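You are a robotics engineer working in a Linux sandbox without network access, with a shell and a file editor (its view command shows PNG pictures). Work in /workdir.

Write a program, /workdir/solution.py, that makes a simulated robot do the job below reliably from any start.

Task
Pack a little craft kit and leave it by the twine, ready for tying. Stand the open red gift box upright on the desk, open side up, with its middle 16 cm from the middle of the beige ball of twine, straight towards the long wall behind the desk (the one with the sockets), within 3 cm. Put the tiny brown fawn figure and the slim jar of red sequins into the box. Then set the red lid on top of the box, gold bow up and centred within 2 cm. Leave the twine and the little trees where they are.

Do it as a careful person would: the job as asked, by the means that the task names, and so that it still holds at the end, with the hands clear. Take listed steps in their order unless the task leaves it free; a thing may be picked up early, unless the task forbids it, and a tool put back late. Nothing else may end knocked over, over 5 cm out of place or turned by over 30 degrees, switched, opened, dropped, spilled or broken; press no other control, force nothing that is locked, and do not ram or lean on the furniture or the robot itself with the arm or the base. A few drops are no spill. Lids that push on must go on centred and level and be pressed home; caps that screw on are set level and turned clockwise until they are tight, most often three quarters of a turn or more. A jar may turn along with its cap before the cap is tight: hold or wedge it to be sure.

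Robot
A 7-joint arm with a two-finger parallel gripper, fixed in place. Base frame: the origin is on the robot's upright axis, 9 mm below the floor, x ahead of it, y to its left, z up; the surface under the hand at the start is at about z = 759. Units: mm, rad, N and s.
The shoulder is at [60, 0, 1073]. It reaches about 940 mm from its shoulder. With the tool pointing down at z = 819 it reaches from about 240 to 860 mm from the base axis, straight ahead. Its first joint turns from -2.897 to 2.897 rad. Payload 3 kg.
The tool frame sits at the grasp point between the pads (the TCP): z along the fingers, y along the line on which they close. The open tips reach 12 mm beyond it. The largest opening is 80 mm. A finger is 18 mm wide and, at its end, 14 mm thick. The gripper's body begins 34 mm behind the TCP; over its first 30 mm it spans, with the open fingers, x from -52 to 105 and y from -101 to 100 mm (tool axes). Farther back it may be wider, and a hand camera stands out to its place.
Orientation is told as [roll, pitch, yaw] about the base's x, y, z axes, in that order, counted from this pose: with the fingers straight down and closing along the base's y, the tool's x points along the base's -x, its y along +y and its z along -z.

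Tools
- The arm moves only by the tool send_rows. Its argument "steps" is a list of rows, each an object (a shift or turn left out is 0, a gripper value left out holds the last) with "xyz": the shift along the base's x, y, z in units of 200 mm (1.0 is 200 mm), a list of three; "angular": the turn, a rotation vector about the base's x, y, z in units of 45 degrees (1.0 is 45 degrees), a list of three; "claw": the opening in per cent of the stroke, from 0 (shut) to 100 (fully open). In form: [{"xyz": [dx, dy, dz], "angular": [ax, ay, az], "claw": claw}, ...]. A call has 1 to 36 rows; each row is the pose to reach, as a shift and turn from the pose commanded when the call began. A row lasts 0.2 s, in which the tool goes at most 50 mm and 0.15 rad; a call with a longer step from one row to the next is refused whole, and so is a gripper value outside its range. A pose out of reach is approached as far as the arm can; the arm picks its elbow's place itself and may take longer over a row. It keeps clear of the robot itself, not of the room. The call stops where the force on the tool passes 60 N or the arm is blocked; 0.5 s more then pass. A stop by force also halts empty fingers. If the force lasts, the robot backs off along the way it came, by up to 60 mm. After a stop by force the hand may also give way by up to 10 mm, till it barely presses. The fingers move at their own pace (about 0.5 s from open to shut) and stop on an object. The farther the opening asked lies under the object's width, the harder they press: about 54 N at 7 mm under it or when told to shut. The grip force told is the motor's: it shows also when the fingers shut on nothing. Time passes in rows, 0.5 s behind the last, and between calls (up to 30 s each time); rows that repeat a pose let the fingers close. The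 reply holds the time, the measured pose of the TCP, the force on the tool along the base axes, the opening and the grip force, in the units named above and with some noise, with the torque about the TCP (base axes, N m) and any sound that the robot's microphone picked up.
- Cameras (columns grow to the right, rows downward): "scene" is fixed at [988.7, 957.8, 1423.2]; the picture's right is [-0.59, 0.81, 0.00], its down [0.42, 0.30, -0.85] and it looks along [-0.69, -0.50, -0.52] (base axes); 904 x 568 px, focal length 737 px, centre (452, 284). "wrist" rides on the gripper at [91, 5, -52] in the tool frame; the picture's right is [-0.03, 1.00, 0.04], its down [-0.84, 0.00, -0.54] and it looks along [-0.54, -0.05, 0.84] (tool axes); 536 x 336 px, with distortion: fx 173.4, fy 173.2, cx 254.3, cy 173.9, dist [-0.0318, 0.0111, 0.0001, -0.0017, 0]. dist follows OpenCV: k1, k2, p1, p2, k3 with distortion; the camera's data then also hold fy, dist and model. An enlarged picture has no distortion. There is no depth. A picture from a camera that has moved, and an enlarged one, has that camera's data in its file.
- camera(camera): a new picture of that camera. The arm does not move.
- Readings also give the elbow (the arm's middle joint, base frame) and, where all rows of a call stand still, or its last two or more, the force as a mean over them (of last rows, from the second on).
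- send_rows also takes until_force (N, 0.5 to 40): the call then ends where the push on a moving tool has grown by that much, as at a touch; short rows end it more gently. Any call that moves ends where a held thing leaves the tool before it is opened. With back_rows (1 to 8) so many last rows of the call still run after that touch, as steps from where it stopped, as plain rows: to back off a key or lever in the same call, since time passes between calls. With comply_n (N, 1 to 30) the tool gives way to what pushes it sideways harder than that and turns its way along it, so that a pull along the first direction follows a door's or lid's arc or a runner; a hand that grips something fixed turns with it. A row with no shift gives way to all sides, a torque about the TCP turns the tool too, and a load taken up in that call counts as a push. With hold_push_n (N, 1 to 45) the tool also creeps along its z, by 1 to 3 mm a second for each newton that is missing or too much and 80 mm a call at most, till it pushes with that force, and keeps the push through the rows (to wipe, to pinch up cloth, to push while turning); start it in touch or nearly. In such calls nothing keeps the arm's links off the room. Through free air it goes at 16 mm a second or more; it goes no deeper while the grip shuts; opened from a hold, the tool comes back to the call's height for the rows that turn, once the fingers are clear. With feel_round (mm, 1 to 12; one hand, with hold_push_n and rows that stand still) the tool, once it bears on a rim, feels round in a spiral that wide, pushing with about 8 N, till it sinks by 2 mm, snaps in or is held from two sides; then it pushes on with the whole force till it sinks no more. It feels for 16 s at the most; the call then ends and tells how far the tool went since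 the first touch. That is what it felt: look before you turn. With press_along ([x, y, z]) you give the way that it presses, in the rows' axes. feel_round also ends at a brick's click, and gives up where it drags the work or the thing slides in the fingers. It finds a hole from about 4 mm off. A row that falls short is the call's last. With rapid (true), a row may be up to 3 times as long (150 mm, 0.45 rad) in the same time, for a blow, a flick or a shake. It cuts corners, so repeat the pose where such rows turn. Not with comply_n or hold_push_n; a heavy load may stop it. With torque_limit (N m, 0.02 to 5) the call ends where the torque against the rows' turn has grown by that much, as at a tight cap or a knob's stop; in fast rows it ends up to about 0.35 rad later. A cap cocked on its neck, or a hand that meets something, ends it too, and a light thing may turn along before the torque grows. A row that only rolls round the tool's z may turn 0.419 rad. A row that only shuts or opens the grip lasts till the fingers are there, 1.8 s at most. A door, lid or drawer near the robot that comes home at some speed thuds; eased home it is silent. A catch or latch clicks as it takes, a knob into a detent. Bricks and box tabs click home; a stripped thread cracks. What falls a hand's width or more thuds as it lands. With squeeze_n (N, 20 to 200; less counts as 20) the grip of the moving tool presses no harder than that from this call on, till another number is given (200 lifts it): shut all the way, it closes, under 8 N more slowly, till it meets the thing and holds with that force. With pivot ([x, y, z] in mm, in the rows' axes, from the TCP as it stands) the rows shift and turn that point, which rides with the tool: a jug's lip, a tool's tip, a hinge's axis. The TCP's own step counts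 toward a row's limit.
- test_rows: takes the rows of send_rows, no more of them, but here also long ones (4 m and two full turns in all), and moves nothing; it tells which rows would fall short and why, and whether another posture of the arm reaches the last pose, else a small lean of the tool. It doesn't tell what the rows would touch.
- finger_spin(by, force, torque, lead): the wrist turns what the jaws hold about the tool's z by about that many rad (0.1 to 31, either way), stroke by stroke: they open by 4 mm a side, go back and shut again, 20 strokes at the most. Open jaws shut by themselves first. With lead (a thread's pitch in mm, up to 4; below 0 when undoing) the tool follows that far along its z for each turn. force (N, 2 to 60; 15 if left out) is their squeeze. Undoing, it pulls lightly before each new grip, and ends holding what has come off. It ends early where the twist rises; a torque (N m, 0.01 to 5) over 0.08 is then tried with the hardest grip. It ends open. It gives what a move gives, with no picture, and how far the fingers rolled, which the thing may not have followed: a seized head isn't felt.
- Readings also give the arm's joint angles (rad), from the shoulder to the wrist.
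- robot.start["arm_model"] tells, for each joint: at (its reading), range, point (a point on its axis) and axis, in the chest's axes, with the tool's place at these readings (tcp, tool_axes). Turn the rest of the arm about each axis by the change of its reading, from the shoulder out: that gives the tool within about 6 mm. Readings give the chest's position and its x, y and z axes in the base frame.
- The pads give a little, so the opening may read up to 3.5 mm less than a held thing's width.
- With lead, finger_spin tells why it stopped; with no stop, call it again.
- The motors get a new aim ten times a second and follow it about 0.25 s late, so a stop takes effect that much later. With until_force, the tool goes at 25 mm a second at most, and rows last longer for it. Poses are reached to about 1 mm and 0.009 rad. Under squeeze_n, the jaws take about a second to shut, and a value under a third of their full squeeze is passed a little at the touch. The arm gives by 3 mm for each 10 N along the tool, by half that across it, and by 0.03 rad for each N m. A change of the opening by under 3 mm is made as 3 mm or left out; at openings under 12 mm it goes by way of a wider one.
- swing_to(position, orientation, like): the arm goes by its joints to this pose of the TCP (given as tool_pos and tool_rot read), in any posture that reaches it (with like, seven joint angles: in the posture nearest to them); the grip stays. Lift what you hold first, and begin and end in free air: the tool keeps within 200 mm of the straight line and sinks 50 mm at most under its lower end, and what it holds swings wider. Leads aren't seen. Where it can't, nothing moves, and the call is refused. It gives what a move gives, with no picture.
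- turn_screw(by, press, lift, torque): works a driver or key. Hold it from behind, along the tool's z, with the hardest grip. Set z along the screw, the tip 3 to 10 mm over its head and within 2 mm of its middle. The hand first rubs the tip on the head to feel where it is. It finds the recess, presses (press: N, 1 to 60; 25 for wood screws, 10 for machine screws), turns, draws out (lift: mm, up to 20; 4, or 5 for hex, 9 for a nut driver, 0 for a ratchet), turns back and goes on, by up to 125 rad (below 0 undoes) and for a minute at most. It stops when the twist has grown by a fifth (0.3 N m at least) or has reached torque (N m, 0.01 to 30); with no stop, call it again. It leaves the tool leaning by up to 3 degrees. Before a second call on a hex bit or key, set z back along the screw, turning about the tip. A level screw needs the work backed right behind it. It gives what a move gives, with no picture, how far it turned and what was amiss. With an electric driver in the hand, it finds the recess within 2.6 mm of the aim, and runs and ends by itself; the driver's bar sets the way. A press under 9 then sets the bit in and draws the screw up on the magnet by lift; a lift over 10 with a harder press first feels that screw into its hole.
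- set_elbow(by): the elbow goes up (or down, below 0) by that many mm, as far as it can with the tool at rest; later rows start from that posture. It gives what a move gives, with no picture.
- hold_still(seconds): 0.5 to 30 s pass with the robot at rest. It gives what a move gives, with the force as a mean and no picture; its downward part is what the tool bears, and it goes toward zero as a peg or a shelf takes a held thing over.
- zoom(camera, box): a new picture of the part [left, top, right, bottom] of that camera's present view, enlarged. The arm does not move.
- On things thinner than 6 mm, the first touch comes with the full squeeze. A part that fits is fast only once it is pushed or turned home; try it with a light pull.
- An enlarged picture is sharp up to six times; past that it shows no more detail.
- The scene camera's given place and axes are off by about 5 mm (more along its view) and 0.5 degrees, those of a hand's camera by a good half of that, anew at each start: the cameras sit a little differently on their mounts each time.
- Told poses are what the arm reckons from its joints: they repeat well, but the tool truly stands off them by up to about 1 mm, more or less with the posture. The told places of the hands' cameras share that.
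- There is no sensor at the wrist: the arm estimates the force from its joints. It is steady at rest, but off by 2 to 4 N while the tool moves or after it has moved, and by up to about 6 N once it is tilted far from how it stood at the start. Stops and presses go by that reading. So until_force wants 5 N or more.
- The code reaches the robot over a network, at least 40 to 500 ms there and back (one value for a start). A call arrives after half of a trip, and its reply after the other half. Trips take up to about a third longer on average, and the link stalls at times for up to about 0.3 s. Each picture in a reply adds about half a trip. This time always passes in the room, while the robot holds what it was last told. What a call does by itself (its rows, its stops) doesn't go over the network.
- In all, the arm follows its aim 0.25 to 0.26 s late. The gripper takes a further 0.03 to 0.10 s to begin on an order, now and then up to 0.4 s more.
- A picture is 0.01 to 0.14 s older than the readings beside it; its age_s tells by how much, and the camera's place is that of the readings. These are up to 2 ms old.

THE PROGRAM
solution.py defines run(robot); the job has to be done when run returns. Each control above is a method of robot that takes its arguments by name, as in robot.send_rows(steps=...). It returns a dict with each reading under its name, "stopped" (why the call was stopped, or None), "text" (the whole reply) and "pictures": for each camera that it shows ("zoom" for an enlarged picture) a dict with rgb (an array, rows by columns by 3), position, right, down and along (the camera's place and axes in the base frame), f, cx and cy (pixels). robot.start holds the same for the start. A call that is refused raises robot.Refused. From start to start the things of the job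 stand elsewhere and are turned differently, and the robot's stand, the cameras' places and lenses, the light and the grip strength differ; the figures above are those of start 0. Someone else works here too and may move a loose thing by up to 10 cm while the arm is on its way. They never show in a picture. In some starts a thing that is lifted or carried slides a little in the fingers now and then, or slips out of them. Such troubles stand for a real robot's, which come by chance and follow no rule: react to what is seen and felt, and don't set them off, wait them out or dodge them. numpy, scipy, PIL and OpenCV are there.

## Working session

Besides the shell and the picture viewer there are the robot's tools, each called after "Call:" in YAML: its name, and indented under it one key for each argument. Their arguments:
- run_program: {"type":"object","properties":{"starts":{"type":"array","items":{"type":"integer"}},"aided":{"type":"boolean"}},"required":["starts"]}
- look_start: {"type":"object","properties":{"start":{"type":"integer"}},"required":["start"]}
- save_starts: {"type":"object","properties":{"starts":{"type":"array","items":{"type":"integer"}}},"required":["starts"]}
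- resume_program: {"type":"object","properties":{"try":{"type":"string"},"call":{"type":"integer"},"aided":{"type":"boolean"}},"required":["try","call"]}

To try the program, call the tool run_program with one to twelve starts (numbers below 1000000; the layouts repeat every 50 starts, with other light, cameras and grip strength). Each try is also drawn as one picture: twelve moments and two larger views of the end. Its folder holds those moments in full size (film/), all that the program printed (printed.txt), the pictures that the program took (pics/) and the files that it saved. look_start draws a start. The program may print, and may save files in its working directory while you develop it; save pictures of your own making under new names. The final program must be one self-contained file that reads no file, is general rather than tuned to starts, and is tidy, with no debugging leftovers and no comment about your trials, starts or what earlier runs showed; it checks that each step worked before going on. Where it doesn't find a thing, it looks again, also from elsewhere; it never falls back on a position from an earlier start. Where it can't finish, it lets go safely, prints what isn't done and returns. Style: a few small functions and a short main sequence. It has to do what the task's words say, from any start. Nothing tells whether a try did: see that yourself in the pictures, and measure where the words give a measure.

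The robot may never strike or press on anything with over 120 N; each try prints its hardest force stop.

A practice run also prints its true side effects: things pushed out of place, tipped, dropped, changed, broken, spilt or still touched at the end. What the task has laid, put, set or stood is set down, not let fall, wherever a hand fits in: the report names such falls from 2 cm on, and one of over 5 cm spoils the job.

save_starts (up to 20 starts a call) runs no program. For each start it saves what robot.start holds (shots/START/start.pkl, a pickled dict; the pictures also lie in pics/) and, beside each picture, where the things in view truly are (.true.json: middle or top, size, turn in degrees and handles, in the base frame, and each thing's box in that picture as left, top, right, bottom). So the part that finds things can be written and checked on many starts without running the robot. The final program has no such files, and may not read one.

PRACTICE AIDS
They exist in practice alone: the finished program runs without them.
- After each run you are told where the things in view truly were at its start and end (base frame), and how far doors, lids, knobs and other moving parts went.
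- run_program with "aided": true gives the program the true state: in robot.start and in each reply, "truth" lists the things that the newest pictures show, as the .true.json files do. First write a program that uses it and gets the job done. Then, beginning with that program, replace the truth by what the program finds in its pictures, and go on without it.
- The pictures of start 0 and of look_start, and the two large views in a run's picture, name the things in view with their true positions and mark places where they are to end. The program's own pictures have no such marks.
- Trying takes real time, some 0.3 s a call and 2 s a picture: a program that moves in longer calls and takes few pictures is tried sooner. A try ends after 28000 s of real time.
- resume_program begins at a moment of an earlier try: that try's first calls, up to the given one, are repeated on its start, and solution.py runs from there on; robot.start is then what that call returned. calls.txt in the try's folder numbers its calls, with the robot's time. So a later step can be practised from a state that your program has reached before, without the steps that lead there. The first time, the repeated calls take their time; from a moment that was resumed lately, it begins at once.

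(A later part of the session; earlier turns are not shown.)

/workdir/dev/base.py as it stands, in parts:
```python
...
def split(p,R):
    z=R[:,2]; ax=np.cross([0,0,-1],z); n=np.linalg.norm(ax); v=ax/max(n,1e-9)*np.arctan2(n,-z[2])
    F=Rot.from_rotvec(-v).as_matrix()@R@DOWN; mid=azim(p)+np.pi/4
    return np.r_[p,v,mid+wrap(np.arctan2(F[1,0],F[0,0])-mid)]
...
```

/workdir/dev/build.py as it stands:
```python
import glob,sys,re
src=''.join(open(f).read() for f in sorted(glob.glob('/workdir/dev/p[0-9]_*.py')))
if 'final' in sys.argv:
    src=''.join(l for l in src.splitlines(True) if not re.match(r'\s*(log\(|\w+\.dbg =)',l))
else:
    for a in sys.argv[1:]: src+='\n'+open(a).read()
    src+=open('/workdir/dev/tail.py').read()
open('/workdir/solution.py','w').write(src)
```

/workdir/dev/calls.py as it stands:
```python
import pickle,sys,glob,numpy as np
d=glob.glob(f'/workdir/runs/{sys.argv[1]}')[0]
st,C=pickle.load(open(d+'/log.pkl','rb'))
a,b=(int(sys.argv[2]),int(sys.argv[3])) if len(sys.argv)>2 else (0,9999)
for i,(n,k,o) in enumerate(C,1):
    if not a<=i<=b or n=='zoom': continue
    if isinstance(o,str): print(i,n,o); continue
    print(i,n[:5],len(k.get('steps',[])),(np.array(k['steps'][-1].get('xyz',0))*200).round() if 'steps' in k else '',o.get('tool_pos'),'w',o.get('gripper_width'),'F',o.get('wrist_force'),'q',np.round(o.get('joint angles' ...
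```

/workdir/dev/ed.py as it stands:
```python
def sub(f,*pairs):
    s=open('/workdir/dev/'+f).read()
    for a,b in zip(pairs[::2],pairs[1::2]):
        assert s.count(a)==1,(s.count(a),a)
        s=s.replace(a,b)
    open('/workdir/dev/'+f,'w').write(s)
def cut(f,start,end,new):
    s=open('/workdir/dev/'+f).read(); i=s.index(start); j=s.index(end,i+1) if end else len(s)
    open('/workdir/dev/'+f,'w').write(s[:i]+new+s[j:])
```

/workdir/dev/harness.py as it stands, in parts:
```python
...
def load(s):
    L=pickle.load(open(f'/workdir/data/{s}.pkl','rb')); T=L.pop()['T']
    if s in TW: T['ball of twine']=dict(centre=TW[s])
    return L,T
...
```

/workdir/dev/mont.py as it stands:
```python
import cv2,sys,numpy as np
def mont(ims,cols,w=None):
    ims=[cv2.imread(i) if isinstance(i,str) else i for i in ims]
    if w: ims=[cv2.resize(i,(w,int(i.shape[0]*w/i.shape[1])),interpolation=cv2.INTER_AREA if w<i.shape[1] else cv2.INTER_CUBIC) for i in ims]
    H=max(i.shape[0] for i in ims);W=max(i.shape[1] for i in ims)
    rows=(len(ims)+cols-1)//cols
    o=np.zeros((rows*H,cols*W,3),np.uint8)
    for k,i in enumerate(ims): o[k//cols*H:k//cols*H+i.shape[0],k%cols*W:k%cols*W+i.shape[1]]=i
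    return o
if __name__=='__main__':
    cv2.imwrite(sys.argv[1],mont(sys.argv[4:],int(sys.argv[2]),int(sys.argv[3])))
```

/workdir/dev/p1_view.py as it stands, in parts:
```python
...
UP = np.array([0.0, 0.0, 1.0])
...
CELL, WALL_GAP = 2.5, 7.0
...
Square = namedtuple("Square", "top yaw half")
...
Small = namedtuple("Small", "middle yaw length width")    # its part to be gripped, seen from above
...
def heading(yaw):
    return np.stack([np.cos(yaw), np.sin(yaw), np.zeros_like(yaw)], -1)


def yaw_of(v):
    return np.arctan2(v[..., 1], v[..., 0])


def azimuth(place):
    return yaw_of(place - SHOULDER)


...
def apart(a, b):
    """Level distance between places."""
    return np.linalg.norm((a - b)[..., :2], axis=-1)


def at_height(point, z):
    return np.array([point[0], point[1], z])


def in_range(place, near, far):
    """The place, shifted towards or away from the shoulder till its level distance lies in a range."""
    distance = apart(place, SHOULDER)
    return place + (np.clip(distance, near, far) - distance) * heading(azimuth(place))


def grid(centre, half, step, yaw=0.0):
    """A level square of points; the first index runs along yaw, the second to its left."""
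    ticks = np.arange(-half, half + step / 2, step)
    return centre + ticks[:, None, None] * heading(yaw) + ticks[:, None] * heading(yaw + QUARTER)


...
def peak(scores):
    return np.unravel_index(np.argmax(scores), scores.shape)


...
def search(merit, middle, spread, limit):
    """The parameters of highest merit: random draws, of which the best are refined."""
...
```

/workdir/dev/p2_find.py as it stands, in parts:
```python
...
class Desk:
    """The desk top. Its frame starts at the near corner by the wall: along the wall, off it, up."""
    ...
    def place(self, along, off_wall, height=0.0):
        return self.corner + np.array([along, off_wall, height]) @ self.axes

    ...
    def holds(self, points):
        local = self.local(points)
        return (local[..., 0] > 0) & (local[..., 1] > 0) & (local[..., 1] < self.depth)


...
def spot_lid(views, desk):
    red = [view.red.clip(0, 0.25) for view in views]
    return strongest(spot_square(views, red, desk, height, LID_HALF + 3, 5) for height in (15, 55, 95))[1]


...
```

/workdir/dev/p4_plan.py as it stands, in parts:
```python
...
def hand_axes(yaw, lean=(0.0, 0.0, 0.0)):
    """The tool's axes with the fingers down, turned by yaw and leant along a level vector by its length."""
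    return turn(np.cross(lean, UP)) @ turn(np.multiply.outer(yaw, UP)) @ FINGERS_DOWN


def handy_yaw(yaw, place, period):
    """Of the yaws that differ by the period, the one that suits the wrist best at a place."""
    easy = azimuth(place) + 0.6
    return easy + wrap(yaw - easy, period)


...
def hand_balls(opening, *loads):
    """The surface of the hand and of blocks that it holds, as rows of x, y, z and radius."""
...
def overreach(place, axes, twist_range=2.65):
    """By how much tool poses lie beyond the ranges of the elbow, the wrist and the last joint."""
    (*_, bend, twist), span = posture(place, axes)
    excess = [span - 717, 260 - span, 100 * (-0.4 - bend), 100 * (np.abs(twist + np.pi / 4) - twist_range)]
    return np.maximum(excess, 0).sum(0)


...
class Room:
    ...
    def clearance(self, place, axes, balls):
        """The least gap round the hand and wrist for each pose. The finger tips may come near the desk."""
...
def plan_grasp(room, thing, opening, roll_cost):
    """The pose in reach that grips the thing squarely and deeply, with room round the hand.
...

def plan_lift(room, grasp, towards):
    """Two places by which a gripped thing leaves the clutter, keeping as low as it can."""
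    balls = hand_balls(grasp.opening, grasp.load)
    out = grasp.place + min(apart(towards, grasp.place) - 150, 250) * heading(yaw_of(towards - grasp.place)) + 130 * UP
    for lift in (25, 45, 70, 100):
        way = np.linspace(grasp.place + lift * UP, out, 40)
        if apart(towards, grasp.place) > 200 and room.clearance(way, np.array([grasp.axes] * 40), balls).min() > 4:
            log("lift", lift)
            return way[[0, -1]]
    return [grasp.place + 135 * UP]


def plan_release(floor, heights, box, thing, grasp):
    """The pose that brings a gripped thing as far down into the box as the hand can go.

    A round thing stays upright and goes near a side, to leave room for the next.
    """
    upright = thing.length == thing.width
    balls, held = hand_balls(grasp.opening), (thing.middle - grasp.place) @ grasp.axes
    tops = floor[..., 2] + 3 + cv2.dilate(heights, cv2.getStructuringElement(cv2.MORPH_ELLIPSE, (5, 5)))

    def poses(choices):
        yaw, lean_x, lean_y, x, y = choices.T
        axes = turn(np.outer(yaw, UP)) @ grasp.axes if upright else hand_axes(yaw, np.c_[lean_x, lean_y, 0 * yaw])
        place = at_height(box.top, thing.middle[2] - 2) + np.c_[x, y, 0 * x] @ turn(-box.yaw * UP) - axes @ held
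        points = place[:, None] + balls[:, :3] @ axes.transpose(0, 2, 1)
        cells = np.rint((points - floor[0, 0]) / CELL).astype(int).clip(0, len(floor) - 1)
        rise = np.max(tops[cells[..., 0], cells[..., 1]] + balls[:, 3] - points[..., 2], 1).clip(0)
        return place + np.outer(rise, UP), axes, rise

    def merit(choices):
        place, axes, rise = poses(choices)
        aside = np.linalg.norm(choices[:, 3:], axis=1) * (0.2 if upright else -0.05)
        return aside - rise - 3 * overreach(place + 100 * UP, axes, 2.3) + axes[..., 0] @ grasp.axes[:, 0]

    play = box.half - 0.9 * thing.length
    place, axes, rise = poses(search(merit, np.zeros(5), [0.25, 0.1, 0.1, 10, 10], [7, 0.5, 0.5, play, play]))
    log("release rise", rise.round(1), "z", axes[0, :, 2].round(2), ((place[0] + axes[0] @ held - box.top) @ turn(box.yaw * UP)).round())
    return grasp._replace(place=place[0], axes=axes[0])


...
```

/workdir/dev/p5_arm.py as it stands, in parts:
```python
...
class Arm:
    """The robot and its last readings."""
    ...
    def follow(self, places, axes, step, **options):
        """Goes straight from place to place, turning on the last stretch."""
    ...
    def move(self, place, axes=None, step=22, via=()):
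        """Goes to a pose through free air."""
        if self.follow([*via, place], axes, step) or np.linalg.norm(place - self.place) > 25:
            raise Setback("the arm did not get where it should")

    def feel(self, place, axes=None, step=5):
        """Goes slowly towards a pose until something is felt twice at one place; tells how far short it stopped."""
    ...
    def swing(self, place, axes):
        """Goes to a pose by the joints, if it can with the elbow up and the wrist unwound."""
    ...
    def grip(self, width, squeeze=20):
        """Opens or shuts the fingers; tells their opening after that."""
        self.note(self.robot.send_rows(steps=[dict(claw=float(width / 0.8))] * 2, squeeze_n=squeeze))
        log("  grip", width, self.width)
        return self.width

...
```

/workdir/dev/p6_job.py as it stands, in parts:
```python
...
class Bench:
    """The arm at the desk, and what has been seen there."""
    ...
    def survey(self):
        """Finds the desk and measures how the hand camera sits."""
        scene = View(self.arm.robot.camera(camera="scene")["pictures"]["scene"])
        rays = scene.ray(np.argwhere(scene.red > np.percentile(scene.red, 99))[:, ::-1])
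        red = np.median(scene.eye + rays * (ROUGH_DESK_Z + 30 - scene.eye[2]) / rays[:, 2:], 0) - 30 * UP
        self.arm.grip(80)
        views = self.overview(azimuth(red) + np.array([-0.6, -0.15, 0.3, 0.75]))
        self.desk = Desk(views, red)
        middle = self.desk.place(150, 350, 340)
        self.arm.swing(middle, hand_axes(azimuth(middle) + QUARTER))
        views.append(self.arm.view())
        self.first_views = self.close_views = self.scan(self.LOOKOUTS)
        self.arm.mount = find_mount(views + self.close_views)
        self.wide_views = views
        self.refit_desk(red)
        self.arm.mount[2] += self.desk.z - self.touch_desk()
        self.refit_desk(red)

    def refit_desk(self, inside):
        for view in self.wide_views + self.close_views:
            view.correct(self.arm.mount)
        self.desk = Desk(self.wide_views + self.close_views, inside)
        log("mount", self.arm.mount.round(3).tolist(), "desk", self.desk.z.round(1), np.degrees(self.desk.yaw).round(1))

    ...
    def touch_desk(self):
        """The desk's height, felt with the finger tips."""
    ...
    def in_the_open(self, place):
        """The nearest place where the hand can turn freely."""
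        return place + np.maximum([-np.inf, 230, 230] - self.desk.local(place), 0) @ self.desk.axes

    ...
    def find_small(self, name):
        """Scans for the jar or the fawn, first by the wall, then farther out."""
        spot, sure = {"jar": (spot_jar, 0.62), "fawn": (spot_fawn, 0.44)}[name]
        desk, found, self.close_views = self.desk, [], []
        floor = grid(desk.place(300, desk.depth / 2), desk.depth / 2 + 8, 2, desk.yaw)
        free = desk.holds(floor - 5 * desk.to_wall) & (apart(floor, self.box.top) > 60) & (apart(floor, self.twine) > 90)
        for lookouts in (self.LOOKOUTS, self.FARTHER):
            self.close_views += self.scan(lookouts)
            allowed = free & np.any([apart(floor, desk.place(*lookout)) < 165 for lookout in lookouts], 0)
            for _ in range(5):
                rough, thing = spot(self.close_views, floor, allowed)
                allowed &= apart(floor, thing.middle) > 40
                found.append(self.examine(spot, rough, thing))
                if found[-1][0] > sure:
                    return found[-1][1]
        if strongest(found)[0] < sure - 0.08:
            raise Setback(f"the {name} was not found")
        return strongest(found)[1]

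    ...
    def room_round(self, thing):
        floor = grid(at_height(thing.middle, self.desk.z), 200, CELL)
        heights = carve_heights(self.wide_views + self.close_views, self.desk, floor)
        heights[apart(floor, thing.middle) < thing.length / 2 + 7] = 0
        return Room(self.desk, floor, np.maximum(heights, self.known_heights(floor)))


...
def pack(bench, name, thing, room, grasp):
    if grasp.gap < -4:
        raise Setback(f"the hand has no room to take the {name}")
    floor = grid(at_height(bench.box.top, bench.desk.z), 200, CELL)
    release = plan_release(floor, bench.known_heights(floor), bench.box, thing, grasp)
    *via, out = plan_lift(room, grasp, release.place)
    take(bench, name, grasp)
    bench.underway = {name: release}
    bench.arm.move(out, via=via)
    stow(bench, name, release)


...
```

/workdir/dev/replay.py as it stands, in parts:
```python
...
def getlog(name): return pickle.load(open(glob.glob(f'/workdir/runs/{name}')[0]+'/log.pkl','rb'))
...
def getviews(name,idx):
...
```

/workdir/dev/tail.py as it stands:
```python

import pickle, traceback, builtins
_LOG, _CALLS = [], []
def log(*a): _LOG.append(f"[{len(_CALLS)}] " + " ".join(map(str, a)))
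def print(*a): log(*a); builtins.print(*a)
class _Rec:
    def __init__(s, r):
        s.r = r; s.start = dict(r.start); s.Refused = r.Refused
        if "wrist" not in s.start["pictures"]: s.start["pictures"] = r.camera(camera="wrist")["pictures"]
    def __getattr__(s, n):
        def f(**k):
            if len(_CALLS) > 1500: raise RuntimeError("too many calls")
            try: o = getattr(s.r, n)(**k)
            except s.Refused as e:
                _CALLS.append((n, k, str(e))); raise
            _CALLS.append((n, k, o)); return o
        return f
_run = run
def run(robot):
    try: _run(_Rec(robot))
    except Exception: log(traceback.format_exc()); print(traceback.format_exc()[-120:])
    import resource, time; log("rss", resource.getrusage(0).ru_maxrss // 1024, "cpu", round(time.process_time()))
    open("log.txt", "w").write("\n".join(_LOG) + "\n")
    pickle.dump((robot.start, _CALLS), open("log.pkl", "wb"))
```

View /tmp/a.png

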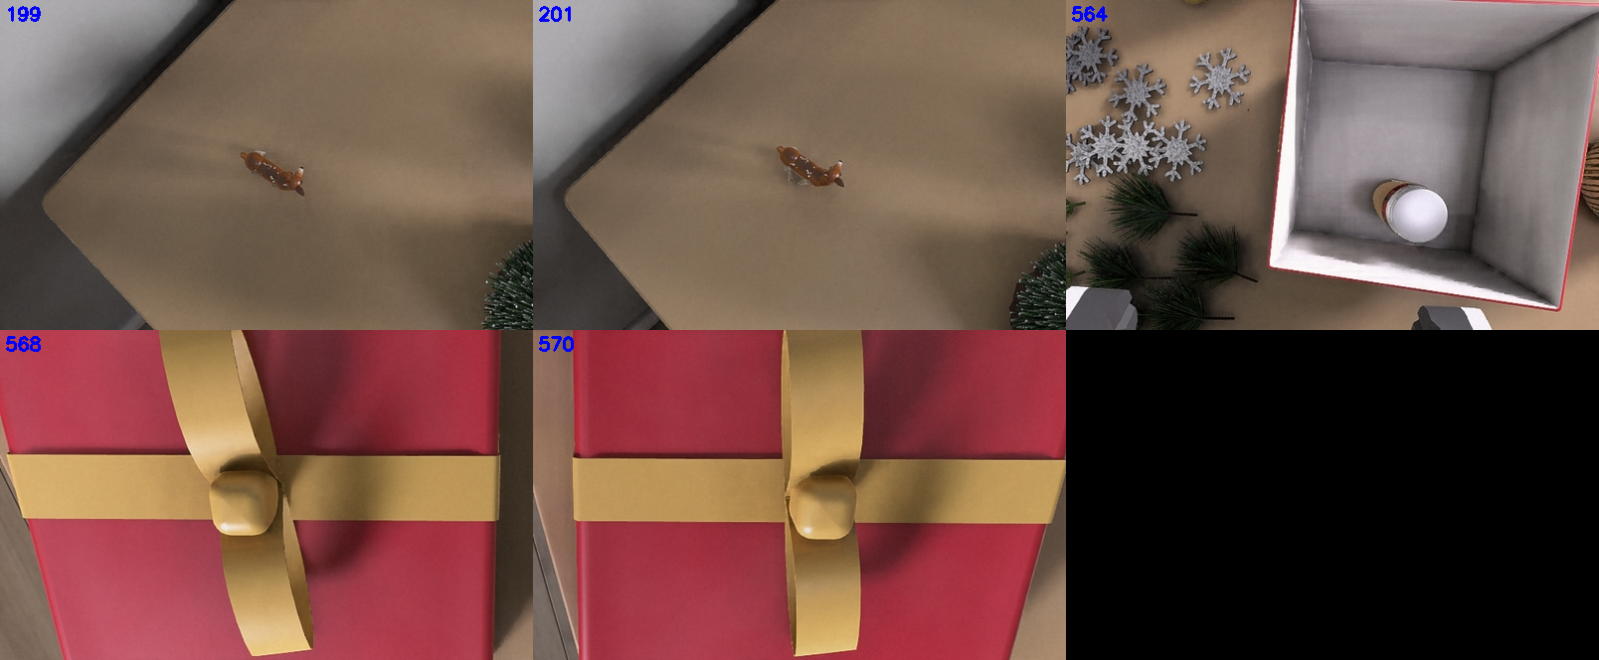

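```bash
cd /workdir/dev; for d in ../runs/0[2-4]*; do [ -f $d/log.txt ] || continue; python3 - $d <<'E'
import sys,re
L=open(sys.argv[1]+'/log.txt').read().splitlines()
last=None;lift=None
for i,l in enumerate(L):
    if 'cand' in l: last=l; lift=None
    if ' lift ' in l: lift=l.split()[-1]
    if 'stroke' in l or 'lid plan' in l: last=None
    if 'slipped' in l and last and last.endswith('21.0'):
        nxt=[m for m in L[i:i+40] if 'cand' in m and re.search(r'close 0\.[4-9]',m)][:1]
        g=[m for m in L[i:i+8] if 'gain' in m][:1]
        print(sys.argv[1][8:], re.sub(r'\s+',' ',last.split('close')[-1]), 'lift',lift, l[:6], '->', [re.sub(r'\s+',' ',n.split('close')[-1]) for n in nxt], g)
E
done; cat t10.py | head -40
```

```text
029_start7  0.58 [249. 26. 15.] 23.0 21.0 lift 70 [195]  -> [] ['[204] gain [0 0]']
031_start17  0.52 [328. 104. 15.] 92.0 21.0 lift None     ra -> [] []
031_start17  0.52 [328. 104. 15.] 92.0 21.0 lift None <run_p -> [] []
031_start17  0.52 [328. 104. 15.] 92.0 21.0 lift None     ra -> [] []
031_start17  0.52 [328. 104. 15.] 92.0 21.0 lift None <run_p -> [] []
039_start115  0.42 [161. 58. 4.] 23.0 21.0 lift None [623]  -> [] ['[632] gain [0 0]']
040_start20  0.56 [65. 48. 16.] 109.0 21.0 lift None [212]  -> [] ['[221] gain [0 0]']
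from replay import *
import re
def room_at(name,last):
    s=int(name.split('start')[1]); L,T=load(s%50); d=true_desk(T); txt=open(f'/workdir/runs/{name}/log.txt').read()
    st,C=getlog(name); z=[i for i,c in enumerate(C,1) if c[0]=='zoom' and i<=last]
    m=re.findall(r'\[%d\] cand.*\[(.*)\] (\S+)'%last,txt)[0]; fw=Small(d.place(*map(float,m[0].split())),np.radians(float(m[1])),21,6)
    b=Bench.__new__(Bench); b.desk=d; b.wide_views=getviews(name,z[:5]); b.close_views=getviews(name,z[-19:-3]); b.packed={}
    g=lambda p:np.array(list(map(float,re.findall(p,txt)[-1].split())))
    b.twine=g(r'twine \[(.*)\]'); b.box=Square(g(r'box \[(.*)\]'),d.yaw,64)
    return d,fw,b.room_round(fw),b
if __name__=='__main__':
    d,fw,room,b=room_at(sys.argv[1],int(sys.argv[2])); balls=hand_balls(34)
    rng=np.random.default_rng(0); ch=np.c_[rng.uniform(-3.2,3.2,6000),rng.uniform(-.9,.9,(6000,2))]; AX=hand_axes(ch[:,0],np.c_[ch[:,1:],0*ch[:,0]])
    A=range(130,420,15); print('   ',*['%3d'%a for a in A])
    for off in range(20,200,15):
        row=[]
        for al in A:
            p=d.place(al,off,4)
            if room.distance(p)<5: row.append('  #'); continue
            place=(p-4*AX[...,2])*[1,1,0]+(d.z+17)*UP; ok=np.where(overreach(place,AX)==0)[0][:900]
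            row.append('%3d'%room.clearance(place[ok],AX[ok],balls).max() if len(ok) else '  .')
        print('%3d'%off,*row)
```

```bash
cd /workdir/dev; grep -E "grip 0|touch at|mount|bare|twine|box \[" ../runs/040_start21/log.txt | head -20; python3 calls.py 040_start21 45 52 | cut -c1-120; cat > /tmp/x.py <<'E'
def run(robot):
    arm = Arm(robot)
    spot = np.array(SPOT)
    def where():
        r = robot.camera(camera="wrist")
        t = [x for x in r["truth"] if "fawn" in x["name"]]
        return (np.array(t[0]["middle"], float), t[0]) if t else (None, None)
    arm.move(arm.place + 150 * UP)
    ax = hand_axes(azimuth(spot))
    arm.swing(spot + 200 * UP, ax)
    for h in (30, 70, 135, 30, 70, 135, 30, 70, 135, 30, 70, 135, 70, 135):
        arm.move(spot + (h + 12) * UP, ax); arm.grip(40)
        arm.move(spot + 200 * UP, ax); arm.grip(80)
        p, t = where()
        if p is None: print("lost", h); return
        print(h, round(float(apart(p, spot))), round(p[2] - spot[2]))
        arm.move(at_height(p, spot[2] + 150), ax); arm.grip(44)
        arm.move(at_height(p, spot[2] + 40), ax)
        arm.feel(at_height(p, spot[2] + 9), ax)
        if arm.grip(0) < 1: print("missed"); return
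        arm.move(arm.place + 100 * UP)
E
```

```text
[42] mount [0.269, 1.698, -1.917, -0.004, 0.002, 0.001] desk 758.4 -51.4
[42] bare 120.0
[42] touch at [325. 792.   0.]
[52] mount [0.269, 1.698, -2.251, -0.004, 0.002, 0.001] desk 758.5 -51.4
[56] twine [ 443.3 -607.   824.5]
[60] box [ 415.1 -347.6  856.6] 34.0
[66]   grip 0 2.9
[80] box [ 568.3 -506.   856.2] 38.8
[84] twine [ 442.3 -606.   827.5]
[88] box [ 568.6 -506.1  855.1] 38.8
[133]   grip 0 27.8
[153] twine [ 443.3 -607.   824.5]
[157] box [ 568.3 -505.8  855.9] 38.8
[206]   grip 0 6.1
[214]   grip 0 0.0
[233] twine [ 443.3 -607.   824.5]
[237] box [ 568.1 -505.7  856.6] 38.7
[247]   grip 0 17.7
45 send_ 2 [  0.  -0. -30.] [285.8, -603.7, 958.5] w 80.0 F [-1.1, -0.5, 0.2] q [-1.2, 0.4, -0.0, 1.8, -0.0, 0.9, 0.0] 
46 send_ 2 0 [285.6, -603.6, 958.4] w 20.0 F [0.4, -0.3, 0.0] q [-1.2, 0.4, -0.0, 1.8, -0.0, 0.9, 0.0] 
47 send_ 33 [   0.   -0. -164.] [286.1, -605.0, 794.4] w 20.0 F [-1.7, 0.9, 1.5] q [-1.2, 0.7, 0.0, 1.8, -0.0, 0.6, 0.0]
48 send_ 27 [ -0.   1. -40.] [285.6, -604.4, 770.7] w 20.0 F [-0.8, 0.2, 1.7] q [-1.2, 0.7, 0.0, 1.8, -0.0, 0.6, 0.0] st
49 send_ 11 [  0.   0. -16.] [285.6, -604.4, 770.7] w 20.0 F [-0.4, -0.1, 1.1] q [-1.2, 0.7, 0.0, 1.8, -0.0, 0.6, 0.0] s
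50 send_ 2 0 [285.6, -604.3, 770.8] w 20.0 F [-0.4, 0.0, 0.9] q [-1.2, 0.7, -0.0, 1.8, -0.0, 0.6, 0.0] 
51 send_ 8 [  0.   0. 168.] [286.0, -603.3, 938.3] w 20.0 F [0.3, -0.8, 0.2] q [-1.2, 0.4, -0.0, 1.8, 0.0, 0.9, 0.0] 
52 send_ 2 0 [286.0, -603.4, 938.3] w 80.0 F [-0.3, -0.6, -0.5] q [-1.2, 0.4, -0.0, 1.8, 0.0, 0.9, 0.0] 
```

```bash
cd /workdir/dev; sed -i 's/np.array(SPOT)/np.array([385.,-400,758.5])/' /tmp/x.py; python3 - <<'E'
import json,glob
f=glob.glob('/workdir/shots/0/pics/*true.json')[0]; print(str(json.load(open(f)))[:400])
E
python3 build.py /tmp/x.py
```

```text
{'time_s': 0.0, 'things': [{'name': 'gift box', 'centre': [376.0, 376.0, 807.0], 'size': [131.0, 131.0, 97.0], 'yaw': -132.0, 'tilt': 0, 'foot_top_z': [759.0, 856.0], 'box': [293, 71, 405, 174]}, {'name': 'craft desk', 'top': [803.0, 998.0, 759.0], 'size': [1640.0, 650.0], 'yaw': 38.0}, {'name': 'fawn figurine', 'centre': [98.0, 830.0, 773.0], 'size': [23.0, 9.0, 28.0], 'yaw': 177.0, 'tilt': 0, 'f
```

```bash
cd /workdir/dev; sed -i 's/\["middle"\]/["centre"]/' /tmp/x.py; python3 build.py /tmp/x.py
```

```text
(no output)
```

Call:
resume_program:
  try: "040_start21"
  call: 206
  aided: true

```text
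start 21: the program ran to its end; ended at 389 s after 38 calls; force stops 0; side effects: none; picture: runs/041_start21/film.png
truly, at the start (base frame, mm): gift box middle [415.0, -348.0, 807.0], turned 124.0 degrees; craft desk top [953.0, -742.0, 758.0], turned -51.0 degrees; fawn figurine middle [600.0, 20.0, 772.0], turned -58.0 degrees; sequin jar middle [816.0, -171.0, 796.0], turned -62.0 degrees; box lid middle [176.0, -416.0, 784.0], turned 106.0 degrees; white pom-pom middle [459.0, -202.0, 763.0], turned -51.0 degrees; white pom-pom middle [467.0, -208.0, 763.0], turned -51.0 degrees; white pom-pom middle [452.0, -196.0, 763.0], turned -51.0 degrees; white pom-pom middle [474.0, -214.0, 763.0], turned -51.0 degrees; white pom-pom middle [444.0, -189.0, 763.0], turned -51.0 degrees; white pom-pom middle [482.0, -219.0, 763.0], turned -51.0 degrees; white pom-pom middle [436.0, -183.0, 763.0], turned -51.0 degrees; white pom-pom middle [428.0, -175.0, 763.0], turned -51.0 degrees; white pom-pom middle [468.0, -199.0, 763.0], turned -51.0 degrees; white pom-pom middle [461.0, -192.0, 763.0], turned -51.0 degrees; white pom-pom middle [453.0, -186.0, 763.0], turned -51.0 degrees
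truly, at the end (base frame, mm): gift box middle [568.0, -506.0, 807.0], turned 129.0 degrees; craft desk top [953.0, -742.0, 758.0], turned -51.0 degrees; fawn figurine middle [479.0, -450.0, 761.0], turned 35.0 degrees; sequin jar middle [533.0, -523.0, 800.0], turned -33.0 degrees; box lid middle [176.0, -416.0, 784.0], turned 106.0 degrees; pine pick middle [555.0, -343.0, 776.0], turned -88.0 degrees; pine pick middle [572.0, -296.0, 775.0], turned -51.0 degrees; sequin jar cap middle [533.0, -523.0, 835.0], turned -33.0 degrees; white pom-pom middle [482.0, -219.0, 763.0], turned -51.0 degrees; white pom-pom middle [474.0, -214.0, 763.0], turned -51.0 degrees; white pom-pom middle [467.0, -208.0, 763.0], turned -51.0 degrees; white pom-pom middle [486.0, -211.0, 763.0], turned -51.0 degrees; white pom-pom middle [459.0, -202.0, 763.0], turned -51.0 degrees; white pom-pom middle [478.0, -205.0, 763.0], turned -51.0 degrees; neon yellow pom-pom middle [495.0, -205.0, 763.0], turned -51.0 degrees; white pom-pom middle [468.0, -199.0, 763.0], turned -51.0 degrees
30 31 4
70 96 4
135 49 2
missed
```

```bash
cd /workdir/dev; cat > /tmp/x.py <<'E'
def run(robot):
    arm = Arm(robot)
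    spot = np.array([385.,-400,758.5])
    def where():
        r = robot.camera(camera="wrist")
        t = [x for x in r["truth"] if "fawn" in x["name"]]
        return (np.array(t[0]["centre"], float), t[0]) if t else (None, None)
    arm.move(arm.place + 150 * UP)
    ax = hand_axes(azimuth(spot))
    arm.swing(spot + 200 * UP, ax)
    out = []
    for h in (20, 40, 70, 135) * 6:
        arm.move(spot + (h + 12) * UP, ax); arm.grip(40)
        arm.move(spot + 200 * UP, ax); arm.grip(80)
        p, t = where()
        if p is None: out.append(("lost", h)); break
        out.append((h, round(float(apart(p, spot)))))
        for k in range(4):
            g = hand_axes(handy_yaw(np.radians(t["yaw"]) + k * 0.8, p, np.pi))
            arm.move(at_height(p, spot[2] + 150), g); arm.grip(44)
            arm.feel(at_height(p, spot[2] + 9), g)
            if arm.grip(0) > 1: break
            arm.grip(44); arm.move(arm.place + 170 * UP); p, t = where()
        else: out.append("missed"); break
        arm.move(arm.place + 100 * UP)
    print(out)
E
python3 build.py /tmp/x.py
```

```text
(no output)
```

Call:
resume_program:
  try: "040_start21"
  call: 206
  aided: true

```text
start 21: the program ran to its end; ended at 404 s after 36 calls; force stops 0; side effects: none; picture: runs/042_start21/film.png
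truly, at the start (base frame, mm): gift box middle [415.0, -348.0, 807.0], turned 124.0 degrees; craft desk top [953.0, -742.0, 758.0], turned -51.0 degrees; fawn figurine middle [600.0, 20.0, 772.0], turned -58.0 degrees; sequin jar middle [816.0, -171.0, 796.0], turned -62.0 degrees; box lid middle [176.0, -416.0, 784.0], turned 106.0 degrees; white pom-pom middle [459.0, -202.0, 763.0], turned -51.0 degrees; white pom-pom middle [467.0, -208.0, 763.0], turned -51.0 degrees; white pom-pom middle [452.0, -196.0, 763.0], turned -51.0 degrees; white pom-pom middle [474.0, -214.0, 763.0], turned -51.0 degrees; white pom-pom middle [444.0, -189.0, 763.0], turned -51.0 degrees; white pom-pom middle [482.0, -219.0, 763.0], turned -51.0 degrees; white pom-pom middle [436.0, -183.0, 763.0], turned -51.0 degrees; white pom-pom middle [428.0, -175.0, 763.0], turned -51.0 degrees; white pom-pom middle [468.0, -199.0, 763.0], turned -51.0 degrees; white pom-pom middle [461.0, -192.0, 763.0], turned -51.0 degrees; white pom-pom middle [453.0, -186.0, 763.0], turned -51.0 degrees
truly, at the end (base frame, mm): gift box middle [568.0, -506.0, 807.0], turned 129.0 degrees; craft desk top [953.0, -742.0, 758.0], turned -51.0 degrees; fawn figurine middle [363.0, -458.0, 761.0], turned -146.0 degrees; sequin jar middle [533.0, -523.0, 800.0], turned -33.0 degrees; box lid middle [176.0, -416.0, 784.0], turned 106.0 degrees; sequin jar cap middle [533.0, -523.0, 835.0], turned -33.0 degrees; ball of twine middle [443.0, -607.0, 790.0], turned -51.0 degrees; pine pick middle [555.0, -343.0, 776.0], turned -88.0 degrees; white pom-pom middle [482.0, -219.0, 763.0], turned -51.0 degrees; white pom-pom middle [474.0, -214.0, 763.0], turned -51.0 degrees; white pom-pom middle [467.0, -208.0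, 763.0], turned -51.0 degrees; white pom-pom middle [459.0, -202.0, 763.0], turned -51.0 degrees; white pom-pom middle [452.0, -196.0, 763.0], turned -51.0 degrees; white pom-pom middle [486.0, -211.0, 763.0], turned -51.0 degrees; white pom-pom middle [478.0, -205.0, 763.0], turned -51.0 degrees; pine pick middle [572.0, -296.0, 775.0], turned -51.0 degrees
n move
    raise Setback("the arm did not get where it should")
<run_path>.Setback: the arm did not get where it should
```

```bash
cd /workdir/dev; python3 calls.py 042_start21 24 36 | cut -c1-150
```

```text
24 send_ 5 [  0.   0. 100.] [381.0, -410.1, 870.4] w 26.1 F [-0.9, -1.1, 0.4] q [-1.0, 0.3, 0.0, 2.3, -0.0, 0.6, -1.1] 
25 send_ 12 [  4.  10. -30.] [385.6, -399.5, 841.1] w 26.1 F [-1.5, -0.4, 1.9] q [-0.8, 0.3, -0.1, 2.3, 0.1, 0.5, -0.1] 
26 send_ 2 0 [385.6, -399.6, 841.0] w 40.0 F [-1.4, -0.4, 1.9] q [-0.8, 0.3, -0.1, 2.3, 0.1, 0.5, -0.1] 
27 send_ 6 [ -1.  -0. 118.] [384.6, -399.8, 958.0] w 40.0 F [-0.5, -0.2, -0.6] q [-0.7, 0.1, -0.2, 2.3, 0.0, 0.8, -0.0] 
28 send_ 2 0 [384.8, -400.3, 958.2] w 80.0 F [-0.9, -0.2, 0.9] q [-0.7, 0.1, -0.2, 2.3, 0.0, 0.8, -0.0] 
29 camer 0  None w None F None q 0 
30 send_ 8 [-23. -16. -50.] [361.8, -416.8, 908.0] w 80.0 F [-1.1, -0.9, 0.3] q [-0.8, 0.2, -0.2, 2.3, 0.0, 0.6, -0.8] 
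31 send_ 2 0 [361.8, -416.7, 908.1] w 44.1 F [-1.1, -0.8, 0.2] q [-0.8, 0.2, -0.2, 2.3, 0.0, 0.6, -0.8] 
32 send_ 29 [   0.    1. -141.] [362.5, -416.0, 770.6] w 44.1 F [-0.8, -1.4, 2.3] q [-0.9, 0.5, -0.1, 2.3, 0.1, 0.3, -0.9] stopped in row 29: the forc
33 send_ 1 [-0.  0. -3.] [362.7, -416.0, 770.6] w 44.1 F [-1.3, -0.6, 1.1] q [-0.9, 0.5, -0.1, 2.3, 0.1, 0.3, -0.9] stopped in row 1: the force on the
34 send_ 2 0 [362.1, -416.0, 770.6] w 26.1 F [-0.5, -0.4, 1.4] q [-0.9, 0.5, -0.1, 2.3, 0.1, 0.3, -0.9] 
35 send_ 5 [  0.   0. 100.] [361.9, -415.1, 870.1] w 11.0 F [-0.5, -1.3, 0.2] q [-0.8, 0.2, -0.1, 2.4, 0.0, 0.6, -0.8] stopped in row 5: the held thin
```

```bash
cd /workdir/dev; python3 - <<'E'
s=open('/tmp/x.py').read()
s=s.replace('np.radians(t["yaw"]) + k * 0.8','np.radians(t["yaw"]) + 1.57 + k * 0.8')
s=s.replace("    spot = np.array([385.","    arm.move = lambda p, a=None: arm.follow([p], a, 22)\n    spot = np.array([385.")
s=s.replace("        arm.move(spot + (h + 12) * UP, ax); arm.grip(40)","        arm.move(spot + (h + 12) * UP, ax); w = arm.grip(0); arm.grip(40)")
s=s.replace("out.append((h, round","if w > 1: out.append((h, round")
open('/tmp/x.py','w').write(s)
E
python3 build.py /tmp/x.py
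```

```text
(no output)
```

Call:
resume_program:
  try: "040_start21"
  call: 206
  aided: true

```text
start 21: the program ran to its end; ended at 332 s after 3 calls; force stops 0; side effects: none; picture: runs/043_start21/film.png
truly, at the start (base frame, mm): gift box middle [415.0, -348.0, 807.0], turned 124.0 degrees; craft desk top [953.0, -742.0, 758.0], turned -51.0 degrees; fawn figurine middle [600.0, 20.0, 772.0], turned -58.0 degrees; sequin jar middle [816.0, -171.0, 796.0], turned -62.0 degrees; box lid middle [176.0, -416.0, 784.0], turned 106.0 degrees; white pom-pom middle [459.0, -202.0, 763.0], turned -51.0 degrees; white pom-pom middle [467.0, -208.0, 763.0], turned -51.0 degrees; white pom-pom middle [452.0, -196.0, 763.0], turned -51.0 degrees; white pom-pom middle [474.0, -214.0, 763.0], turned -51.0 degrees; white pom-pom middle [444.0, -189.0, 763.0], turned -51.0 degrees; white pom-pom middle [482.0, -219.0, 763.0], turned -51.0 degrees; white pom-pom middle [436.0, -183.0, 763.0], turned -51.0 degrees; white pom-pom middle [428.0, -175.0, 763.0], turned -51.0 degrees; white pom-pom middle [468.0, -199.0, 763.0], turned -51.0 degrees; white pom-pom middle [461.0, -192.0, 763.0], turned -51.0 degrees; white pom-pom middle [453.0, -186.0, 763.0], turned -51.0 degrees
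truly, at the end (base frame, mm): gift box middle [568.0, -506.0, 807.0], turned 129.0 degrees; craft desk top [953.0, -742.0, 758.0], turned -51.0 degrees; fawn figurine middle [404.0, -490.0, 763.0], turned -79.0 degrees; sequin jar middle [533.0, -523.0, 800.0], turned -33.0 degrees; box lid middle [176.0, -416.0, 784.0], turned 106.0 degrees; sequin jar cap middle [533.0, -523.0, 835.0], turned -33.0 degrees; pine pick middle [555.0, -343.0, 776.0], turned -88.0 degrees; ball of twine middle [443.0, -607.0, 790.0], turned -51.0 degrees; white pom-pom middle [482.0, -219.0, 763.0], turned -51.0 degrees; white pom-pom middle [474.0, -214.0, 763.0], turned -51.0 degrees; white pom-pom middle [467.0, -208.0, 763.0], turned -51.0 degrees; pine pick middle [572.0, -296.0, 775.0], turned -51.0 degrees; white pom-pom middle [459.0, -202.0, 763.0], turned -51.0 degrees; white pom-pom middle [486.0, -211.0, 763.0], turned -51.0 degrees; white pom-pom middle [452.0, -196.0, 763.0], turned -51.0 degrees; white pom-pom middle [478.0, -205.0, 763.0], turned -51.0 degrees
ne 798, in swing
    raise Setback("the arm was stopped on its way")
<run_path>.Setback: the arm was stopped on its way
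```

```bash
cd /workdir/dev; python3 calls.py 043_start21 | cut -c1-220; python3 - <<'E'
import pickle
st,C=pickle.load(open('../runs/043_start21/log.pkl','rb'))
print(C[-1][2]['text'][-200:])
E
```

```text
1 send_ 7 [  0.   0. 150.] [601.6, 17.8, 925.4] w 6.1 F [-0.7, -0.1, 0.1] q [-0.0, 0.2, 0.1, 2.2, 0.0, 0.7, -2.2] 
2 swing 0  [385.7, -400.3, 958.3] w 0.0 F [-1.3, 1.4, 0.7] q [-0.8, 0.1, -0.1, 2.3, 0.0, 0.8, -0.0] the held thing left the tool; the commanded pose i
82.8]
chest position: [-0.0, -0.1, 1073.1]
chest axes: [[1.0, 0.0, 0.0], [0.0, 1.0, 0.0], [0.0, 0.0, 1.0]]
heard: thud
stopped: the held thing left the tool; the commanded pose is now the measured one
```

```bash
cd /workdir/dev; cat ed.py; cat > /tmp/e.py <<'E'
from ed import *
s=open('p4_plan.py').read()
a=s.index('def plan_lift'); b=s.index('def plan_release')
s=s[:a]+'''def plan_lift(room, grasp, towards):
    """The way by which a gripped thing leaves the clutter: clear of everything, and low while an edge of the desk is near."""
    balls = hand_balls(grasp.opening, grasp.load)
    places = np.array([grid(grasp.place + lift * UP, 156, 12) for lift in range(12, 140, 12)])
    axes = np.array([grasp.axes] * places.shape[1])
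    gaps = np.array([[room.clearance(row, axes, balls) - 3 * overreach(row, axes) for row in level] for level in places])
    local = room.desk.local(places)
    costs = np.exp(-local[..., :2].min(-1) / (25 + local[..., 2] / 2)) + 0.05 + np.maximum(14 - gaps, 0) ** 3 / 200
    goal = (-1, *peak(-apart(places[-1], towards) - 20 * costs[-1]))
    steps = np.argwhere(np.ones((3, 3, 3))) - 1
    lengths = 0.1 * np.linalg.norm(steps, axis=1)
    to_go = np.full(costs.shape, np.inf)
    for _ in range(40):
        to_go = costs + ndimage.grey_erosion(to_go, structure=-lengths.reshape(3, 3, 3), mode="nearest")
        to_go[goal] = 0
    way = [np.array([0, 13, 13])]
    while to_go[tuple(way[-1])] > 0 and len(way) < 36:
        near = (way[-1] + steps).clip(0, np.array(costs.shape) - 1)
        way.append(near[np.argmin(to_go[tuple(near.T)] + lengths)])
    log("lift", len(way), "gaps", gaps[tuple(np.transpose(way))].round().astype(int).clip(-99, 20).tolist(), local[tuple(np.transpose(way))][::3].round().astype(int).tolist())
    return places[tuple(np.transpose(way))]


'''+s[b:]
open('p4_plan.py','w').write(s)
sub('p6_job.py','floor = grid(at_height(thing.middle, self.desk.z), 200, CELL)','floor = grid(at_height(thing.middle, self.desk.z), 260, CELL)')
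sub('p6_job.py','''        return place + np.maximum([-np.inf, 230, 230] - self.desk.local(place), 0) @ self.desk.axes''','''        return in_range(place + np.maximum([-np.inf, 230, 230] - self.desk.local(place), 0) @ self.desk.axes, 0, 750)''')
sub('p6_job.py','''        self.arm.mount[2] += self.desk.z - self.touch_desk()
        self.refit_desk(red)
''','''        self.arm.mount[2] += self.desk.z - self.touch_desk()
        self.refit_desk(red)
        self.lid = spot_lid(views, self.desk)
''')
sub('p6_job.py','''        free = desk.holds(floor - 5 * desk.to_wall) & (apart(floor, self.box.top) > 60) & (apart(floor, self.twine) > 90)
''','''        free = desk.holds(floor - 5 * desk.to_wall)
        for middle, radius in ((self.box.top, 60), (self.lid.top, 70), (self.twine, 90)):
            free &= apart(floor, middle) > radius
''')
E
PYTHONPATH=$PYTHONPATH:. python3 /tmp/e.py; python3 build.py
cat > t14.py <<'E'
from t10 import *
import time,replay
for a in sys.argv[1:]:
    name,call=a.split(':'); t=time.time()
    s=int(name.split('start')[1]); txt=open(f'/workdir/runs/{name}/log.txt').read(); last=int(call)
    st,C=getlog(name); z=[i for i,c in enumerate(C,1) if c[0]=='zoom' and i<=last]
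    b=Bench.__new__(Bench); b.wide_views=getviews(name,z[:5]); b.close_views=getviews(name,z[-19:-3]); b.packed={}
    g=lambda p:np.array(list(map(float,re.findall(p,txt)[-1].split())))
    b.twine=g(r'twine \[(.*)\]'); d=b.desk=Desk(b.wide_views+getviews(name,z[5:21]),at_height(g(r'box \[(.*)\]'),759)); b.box=Square(g(r'box \[(.*)\]'),d.yaw,64)
    m=re.findall(r'\[%d\] cand.*\[(.*)\] (\S+) (\S+)'%last,txt)[0]; fw=Small(d.place(*map(float,m[0].split())),np.radians(float(m[1])),*((21,6) if m[2]=='21.0' else (29,29)))
    t=time.time(); room=b.room_round(fw); t1=time.time()
    gr=plan_grasp(room,fw,*((42,12) if fw.width<10 else (46,150))); t2=time.time(); plan_lift(room,gr,b.box.top)
    print(a,d.local(fw.middle).round(),'gap %.0f'%gr.gap,sys.modules['solution']._LOG[-1].replace(', ',','),'t %.0f %.0f'%(t1-t,time.time()-t2))
E
head -12 replay.py; grep -H "cand" ../runs/040_start2[0-9]/log.txt | grep -E "close 0\.[5-9]|close 1" | sed -E 's/..\/runs\///; s/\/log.txt:\[/:/; s/\].*//' | tr '\n' ' '
```

```text
def sub(f,*pairs):
    s=open('/workdir/dev/'+f).read()
    for a,b in zip(pairs[::2],pairs[1::2]):
        assert s.count(a)==1,(s.count(a),a)
        s=s.replace(a,b)
    open('/workdir/dev/'+f,'w').write(s)
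def cut(f,start,end,new):
    s=open('/workdir/dev/'+f).read(); i=s.index(start); j=s.index(end,i+1) if end else len(s)
    open('/workdir/dev/'+f,'w').write(s[:i]+new+s[j:])
from harness import *
class Stop(BaseException): pass
class Replay:
    class Refused(Exception): pass
    def __init__(s,name,stop):
        s.start,s.C=pickle.load(open(glob.glob(f'/workdir/runs/{name}')[0]+'/log.pkl','rb')); s.i=0; s.stop=stop
def getlog(name): return pickle.load(open(glob.glob(f'/workdir/runs/{name}')[0]+'/log.pkl','rb'))
def getmount(name):
    import re
    return np.array(eval(re.findall(r'mount (\[.*?\])',open(glob.glob(f'/workdir/runs/{name}')[0]+'/log.txt').read())[-1]))
def getviews(name,idx):
    st,C=getlog(name); m=getmount(name); out=[]
040_start20:126 040_start20:201 040_start21:124 040_start21:197 040_start22:126 040_start22:196 040_start23:126 040_start23:199 040_start23:270 040_start24:122 040_start24:191 040_start25:124 040_start25:195 040_start26:147 040_start26:216 040_start27:125 040_start27:194 040_start28:126 040_start28:198 040_start29:126 040_start29:195 
```

```bash
cd /workdir/dev; head -8 harness.py; export OMP_NUM_THREADS=1; (python3 t14.py 040_start20:201 039_start115:612 040_start22:196 040_start20:126 > /tmp/o1 2>&1 &  python3 t14.py 040_start24:191 040_start25:195 040_start27:194 040_start23:199 > /tmp/o2 2>&1; wait); tail -n 8 /tmp/o1 /tmp/o2
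```

```text
import sys,pickle,glob,time,warnings
sys.path.insert(0,'/workdir/dev')
from mont import mont
log=print
for f in sorted(glob.glob('/workdir/dev/p[0-9]_*.py')): exec(compile(open(f).read(),f,'exec'))
np.set_printoptions(suppress=True,linewidth=200,precision=2)
TW={2:[759,83,774],6:[568,439,784]}
MOUNT=pickle.load(open('/workdir/data/mount.pkl','rb'))
==> /tmp/o1 <==
grasp gap 12.1 mid [ 0. -0.  2.] lean 13 roll -0.06 along 0.36
lift 22 gaps [12, 12, 13, 16, 14, 13, 13, 11, 11, 13, 13, 17, 19, 20, 20, 20, 20, 20, 20, 20, 20, 20] [[65, 48, 30], [76, 61, 66], [75, 85, 102], [73, 121, 138], [107, 158, 138], [142, 184, 114], [178, 186, 114], [212, 212, 150]]
Traceback (most recent call last):
  File "/workdir/dev/t14.py", line 13, in <module>
    print(a,d.local(fw.middle).round(),'gap %.0f'%gr.gap,sys.modules['solution']._LOG[-1].replace(', ',','),'t %.0f %.0f'%(t1-t,time.time()-t2))
                                                         ~~~~~~~~~~~^^^^^^^^^^^^
KeyError: 'solution'

==> /tmp/o2 <==
grasp gap 5.0 mid [ 0. -0.  2.] lean 15 roll -0.10 along 0.09
lift 20 gaps [6, 6, 9, 9, 9, 9, 8, 9, 11, 14, 12, 13, 15, 20, 20, 20, 20, 20, 20, 20] [[138, 48, 30], [125, 59, 66], [134, 84, 102], [169, 99, 138], [202, 139, 126], [234, 178, 114], [267, 217, 138]]
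Traceback (most recent call last):
  File "/workdir/dev/t14.py", line 13, in <module>
    print(a,d.local(fw.middle).round(),'gap %.0f'%gr.gap,sys.modules['solution']._LOG[-1].replace(', ',','),'t %.0f %.0f'%(t1-t,time.time()-t2))
                                                         ~~~~~~~~~~~^^^^^^^^^^^^
KeyError: 'solution'
```

```bash
cd /workdir/dev; cat > /tmp/e.py <<'E'
from ed import *
cut('p4_plan.py','def plan_lift','def plan_release','''def plan_lift(room, grasp, towards):
    """Two places by which a gripped thing leaves the clutter and the gap behind the desk, keeping as low as it can."""
    balls = hand_balls(grasp.opening, grasp.load)
    shifts = [np.clip(apart(towards, grasp.place) - 150, 0, 250) * heading(yaw_of(towards - grasp.place)),
              min(room.desk.local(grasp.place)[1] - 200, 0) * room.desk.to_wall]
    for lift, shift in itertools.product((25, 45, 70, 100, 135), shifts):
        way = np.linspace(grasp.place + lift * UP, grasp.place + shift + 135 * UP, 40)
        if room.clearance(way, np.array([grasp.axes] * 40), balls).min() > 4:
            break
    log("lift", lift, shift.round())
    return way[[0, -1]]


''')
sub('p6_job.py','floor = grid(at_height(thing.middle, self.desk.z), 260, CELL)','floor = grid(at_height(thing.middle, self.desk.z), 200, CELL)',
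 '*via, out = plan_lift','up, out = plan_lift','bench.arm.move(out, via=via)','bench.arm.move(out, via=[up])')
E
PYTHONPATH=$PYTHONPATH:. python3 /tmp/e.py; python3 build.py; sed -i "s/sys.modules\['solution'\]._LOG\[-1\].replace(', ',','),//" t14.py;  export OMP_NUM_THREADS=1; (python3 t14.py 040_start20:201 039_start115:612 040_start22:196 040_start20:126 > /tmp/o1 2>&1 &  python3 t14.py 040_start24:191 040_start25:195 040_start27:194 040_start23:199 > /tmp/o2 2>&1; wait); grep -hv "^grasp" /tmp/o1 /tmp/o2
```

```text
lift 100 [   8. -152.   -0.]
040_start20:201 [65. 48. 16.] gap 12 t 2 0
lift 135 [101. -98.  -0.]
039_start115:612 [161.  58.   4.] gap 5 t 2 0
lift 25 [203. -11.   0.]
040_start22:196 [ 23. 276.  16.] gap 12 t 1 0
lift 25 [  74. -239.    0.]
040_start20:126 [296.  89.  75.] gap 12 t 2 0
lift 100 [ 163. -189.    0.]
040_start24:191 [138.  48.  16.] gap 5 t 2 0
lift 25 [219. -26.   0.]
040_start25:195 [220. 195.  16.] gap 8 t 2 0
lift 70 [237. -78.   0.]
040_start27:194 [224.  46.  16.] gap 9 t 2 0
lift 25 [ 10. -12.  -0.]
040_start23:199 [ 46. 185.  16.] gap 12 t 2 0
```

```bash
cd /workdir/dev; cat > /tmp/e.py <<'E'
from ed import *
sub('p4_plan.py','min(room.desk.local(grasp.place)[1] - 200, 0) * room.desk.to_wall]','np.maximum([130, 200, 0] - room.desk.local(grasp.place), 0) @ room.desk.axes]',
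 'leaves the clutter and the gap behind the desk, keeping','leaves the clutter and the desk\'s edges, keeping')
E
PYTHONPATH=$PYTHONPATH:. python3 /tmp/e.py; python3 build.py;  python3 -m py_compile ../solution.py && echo ok
```

```text
ok
```

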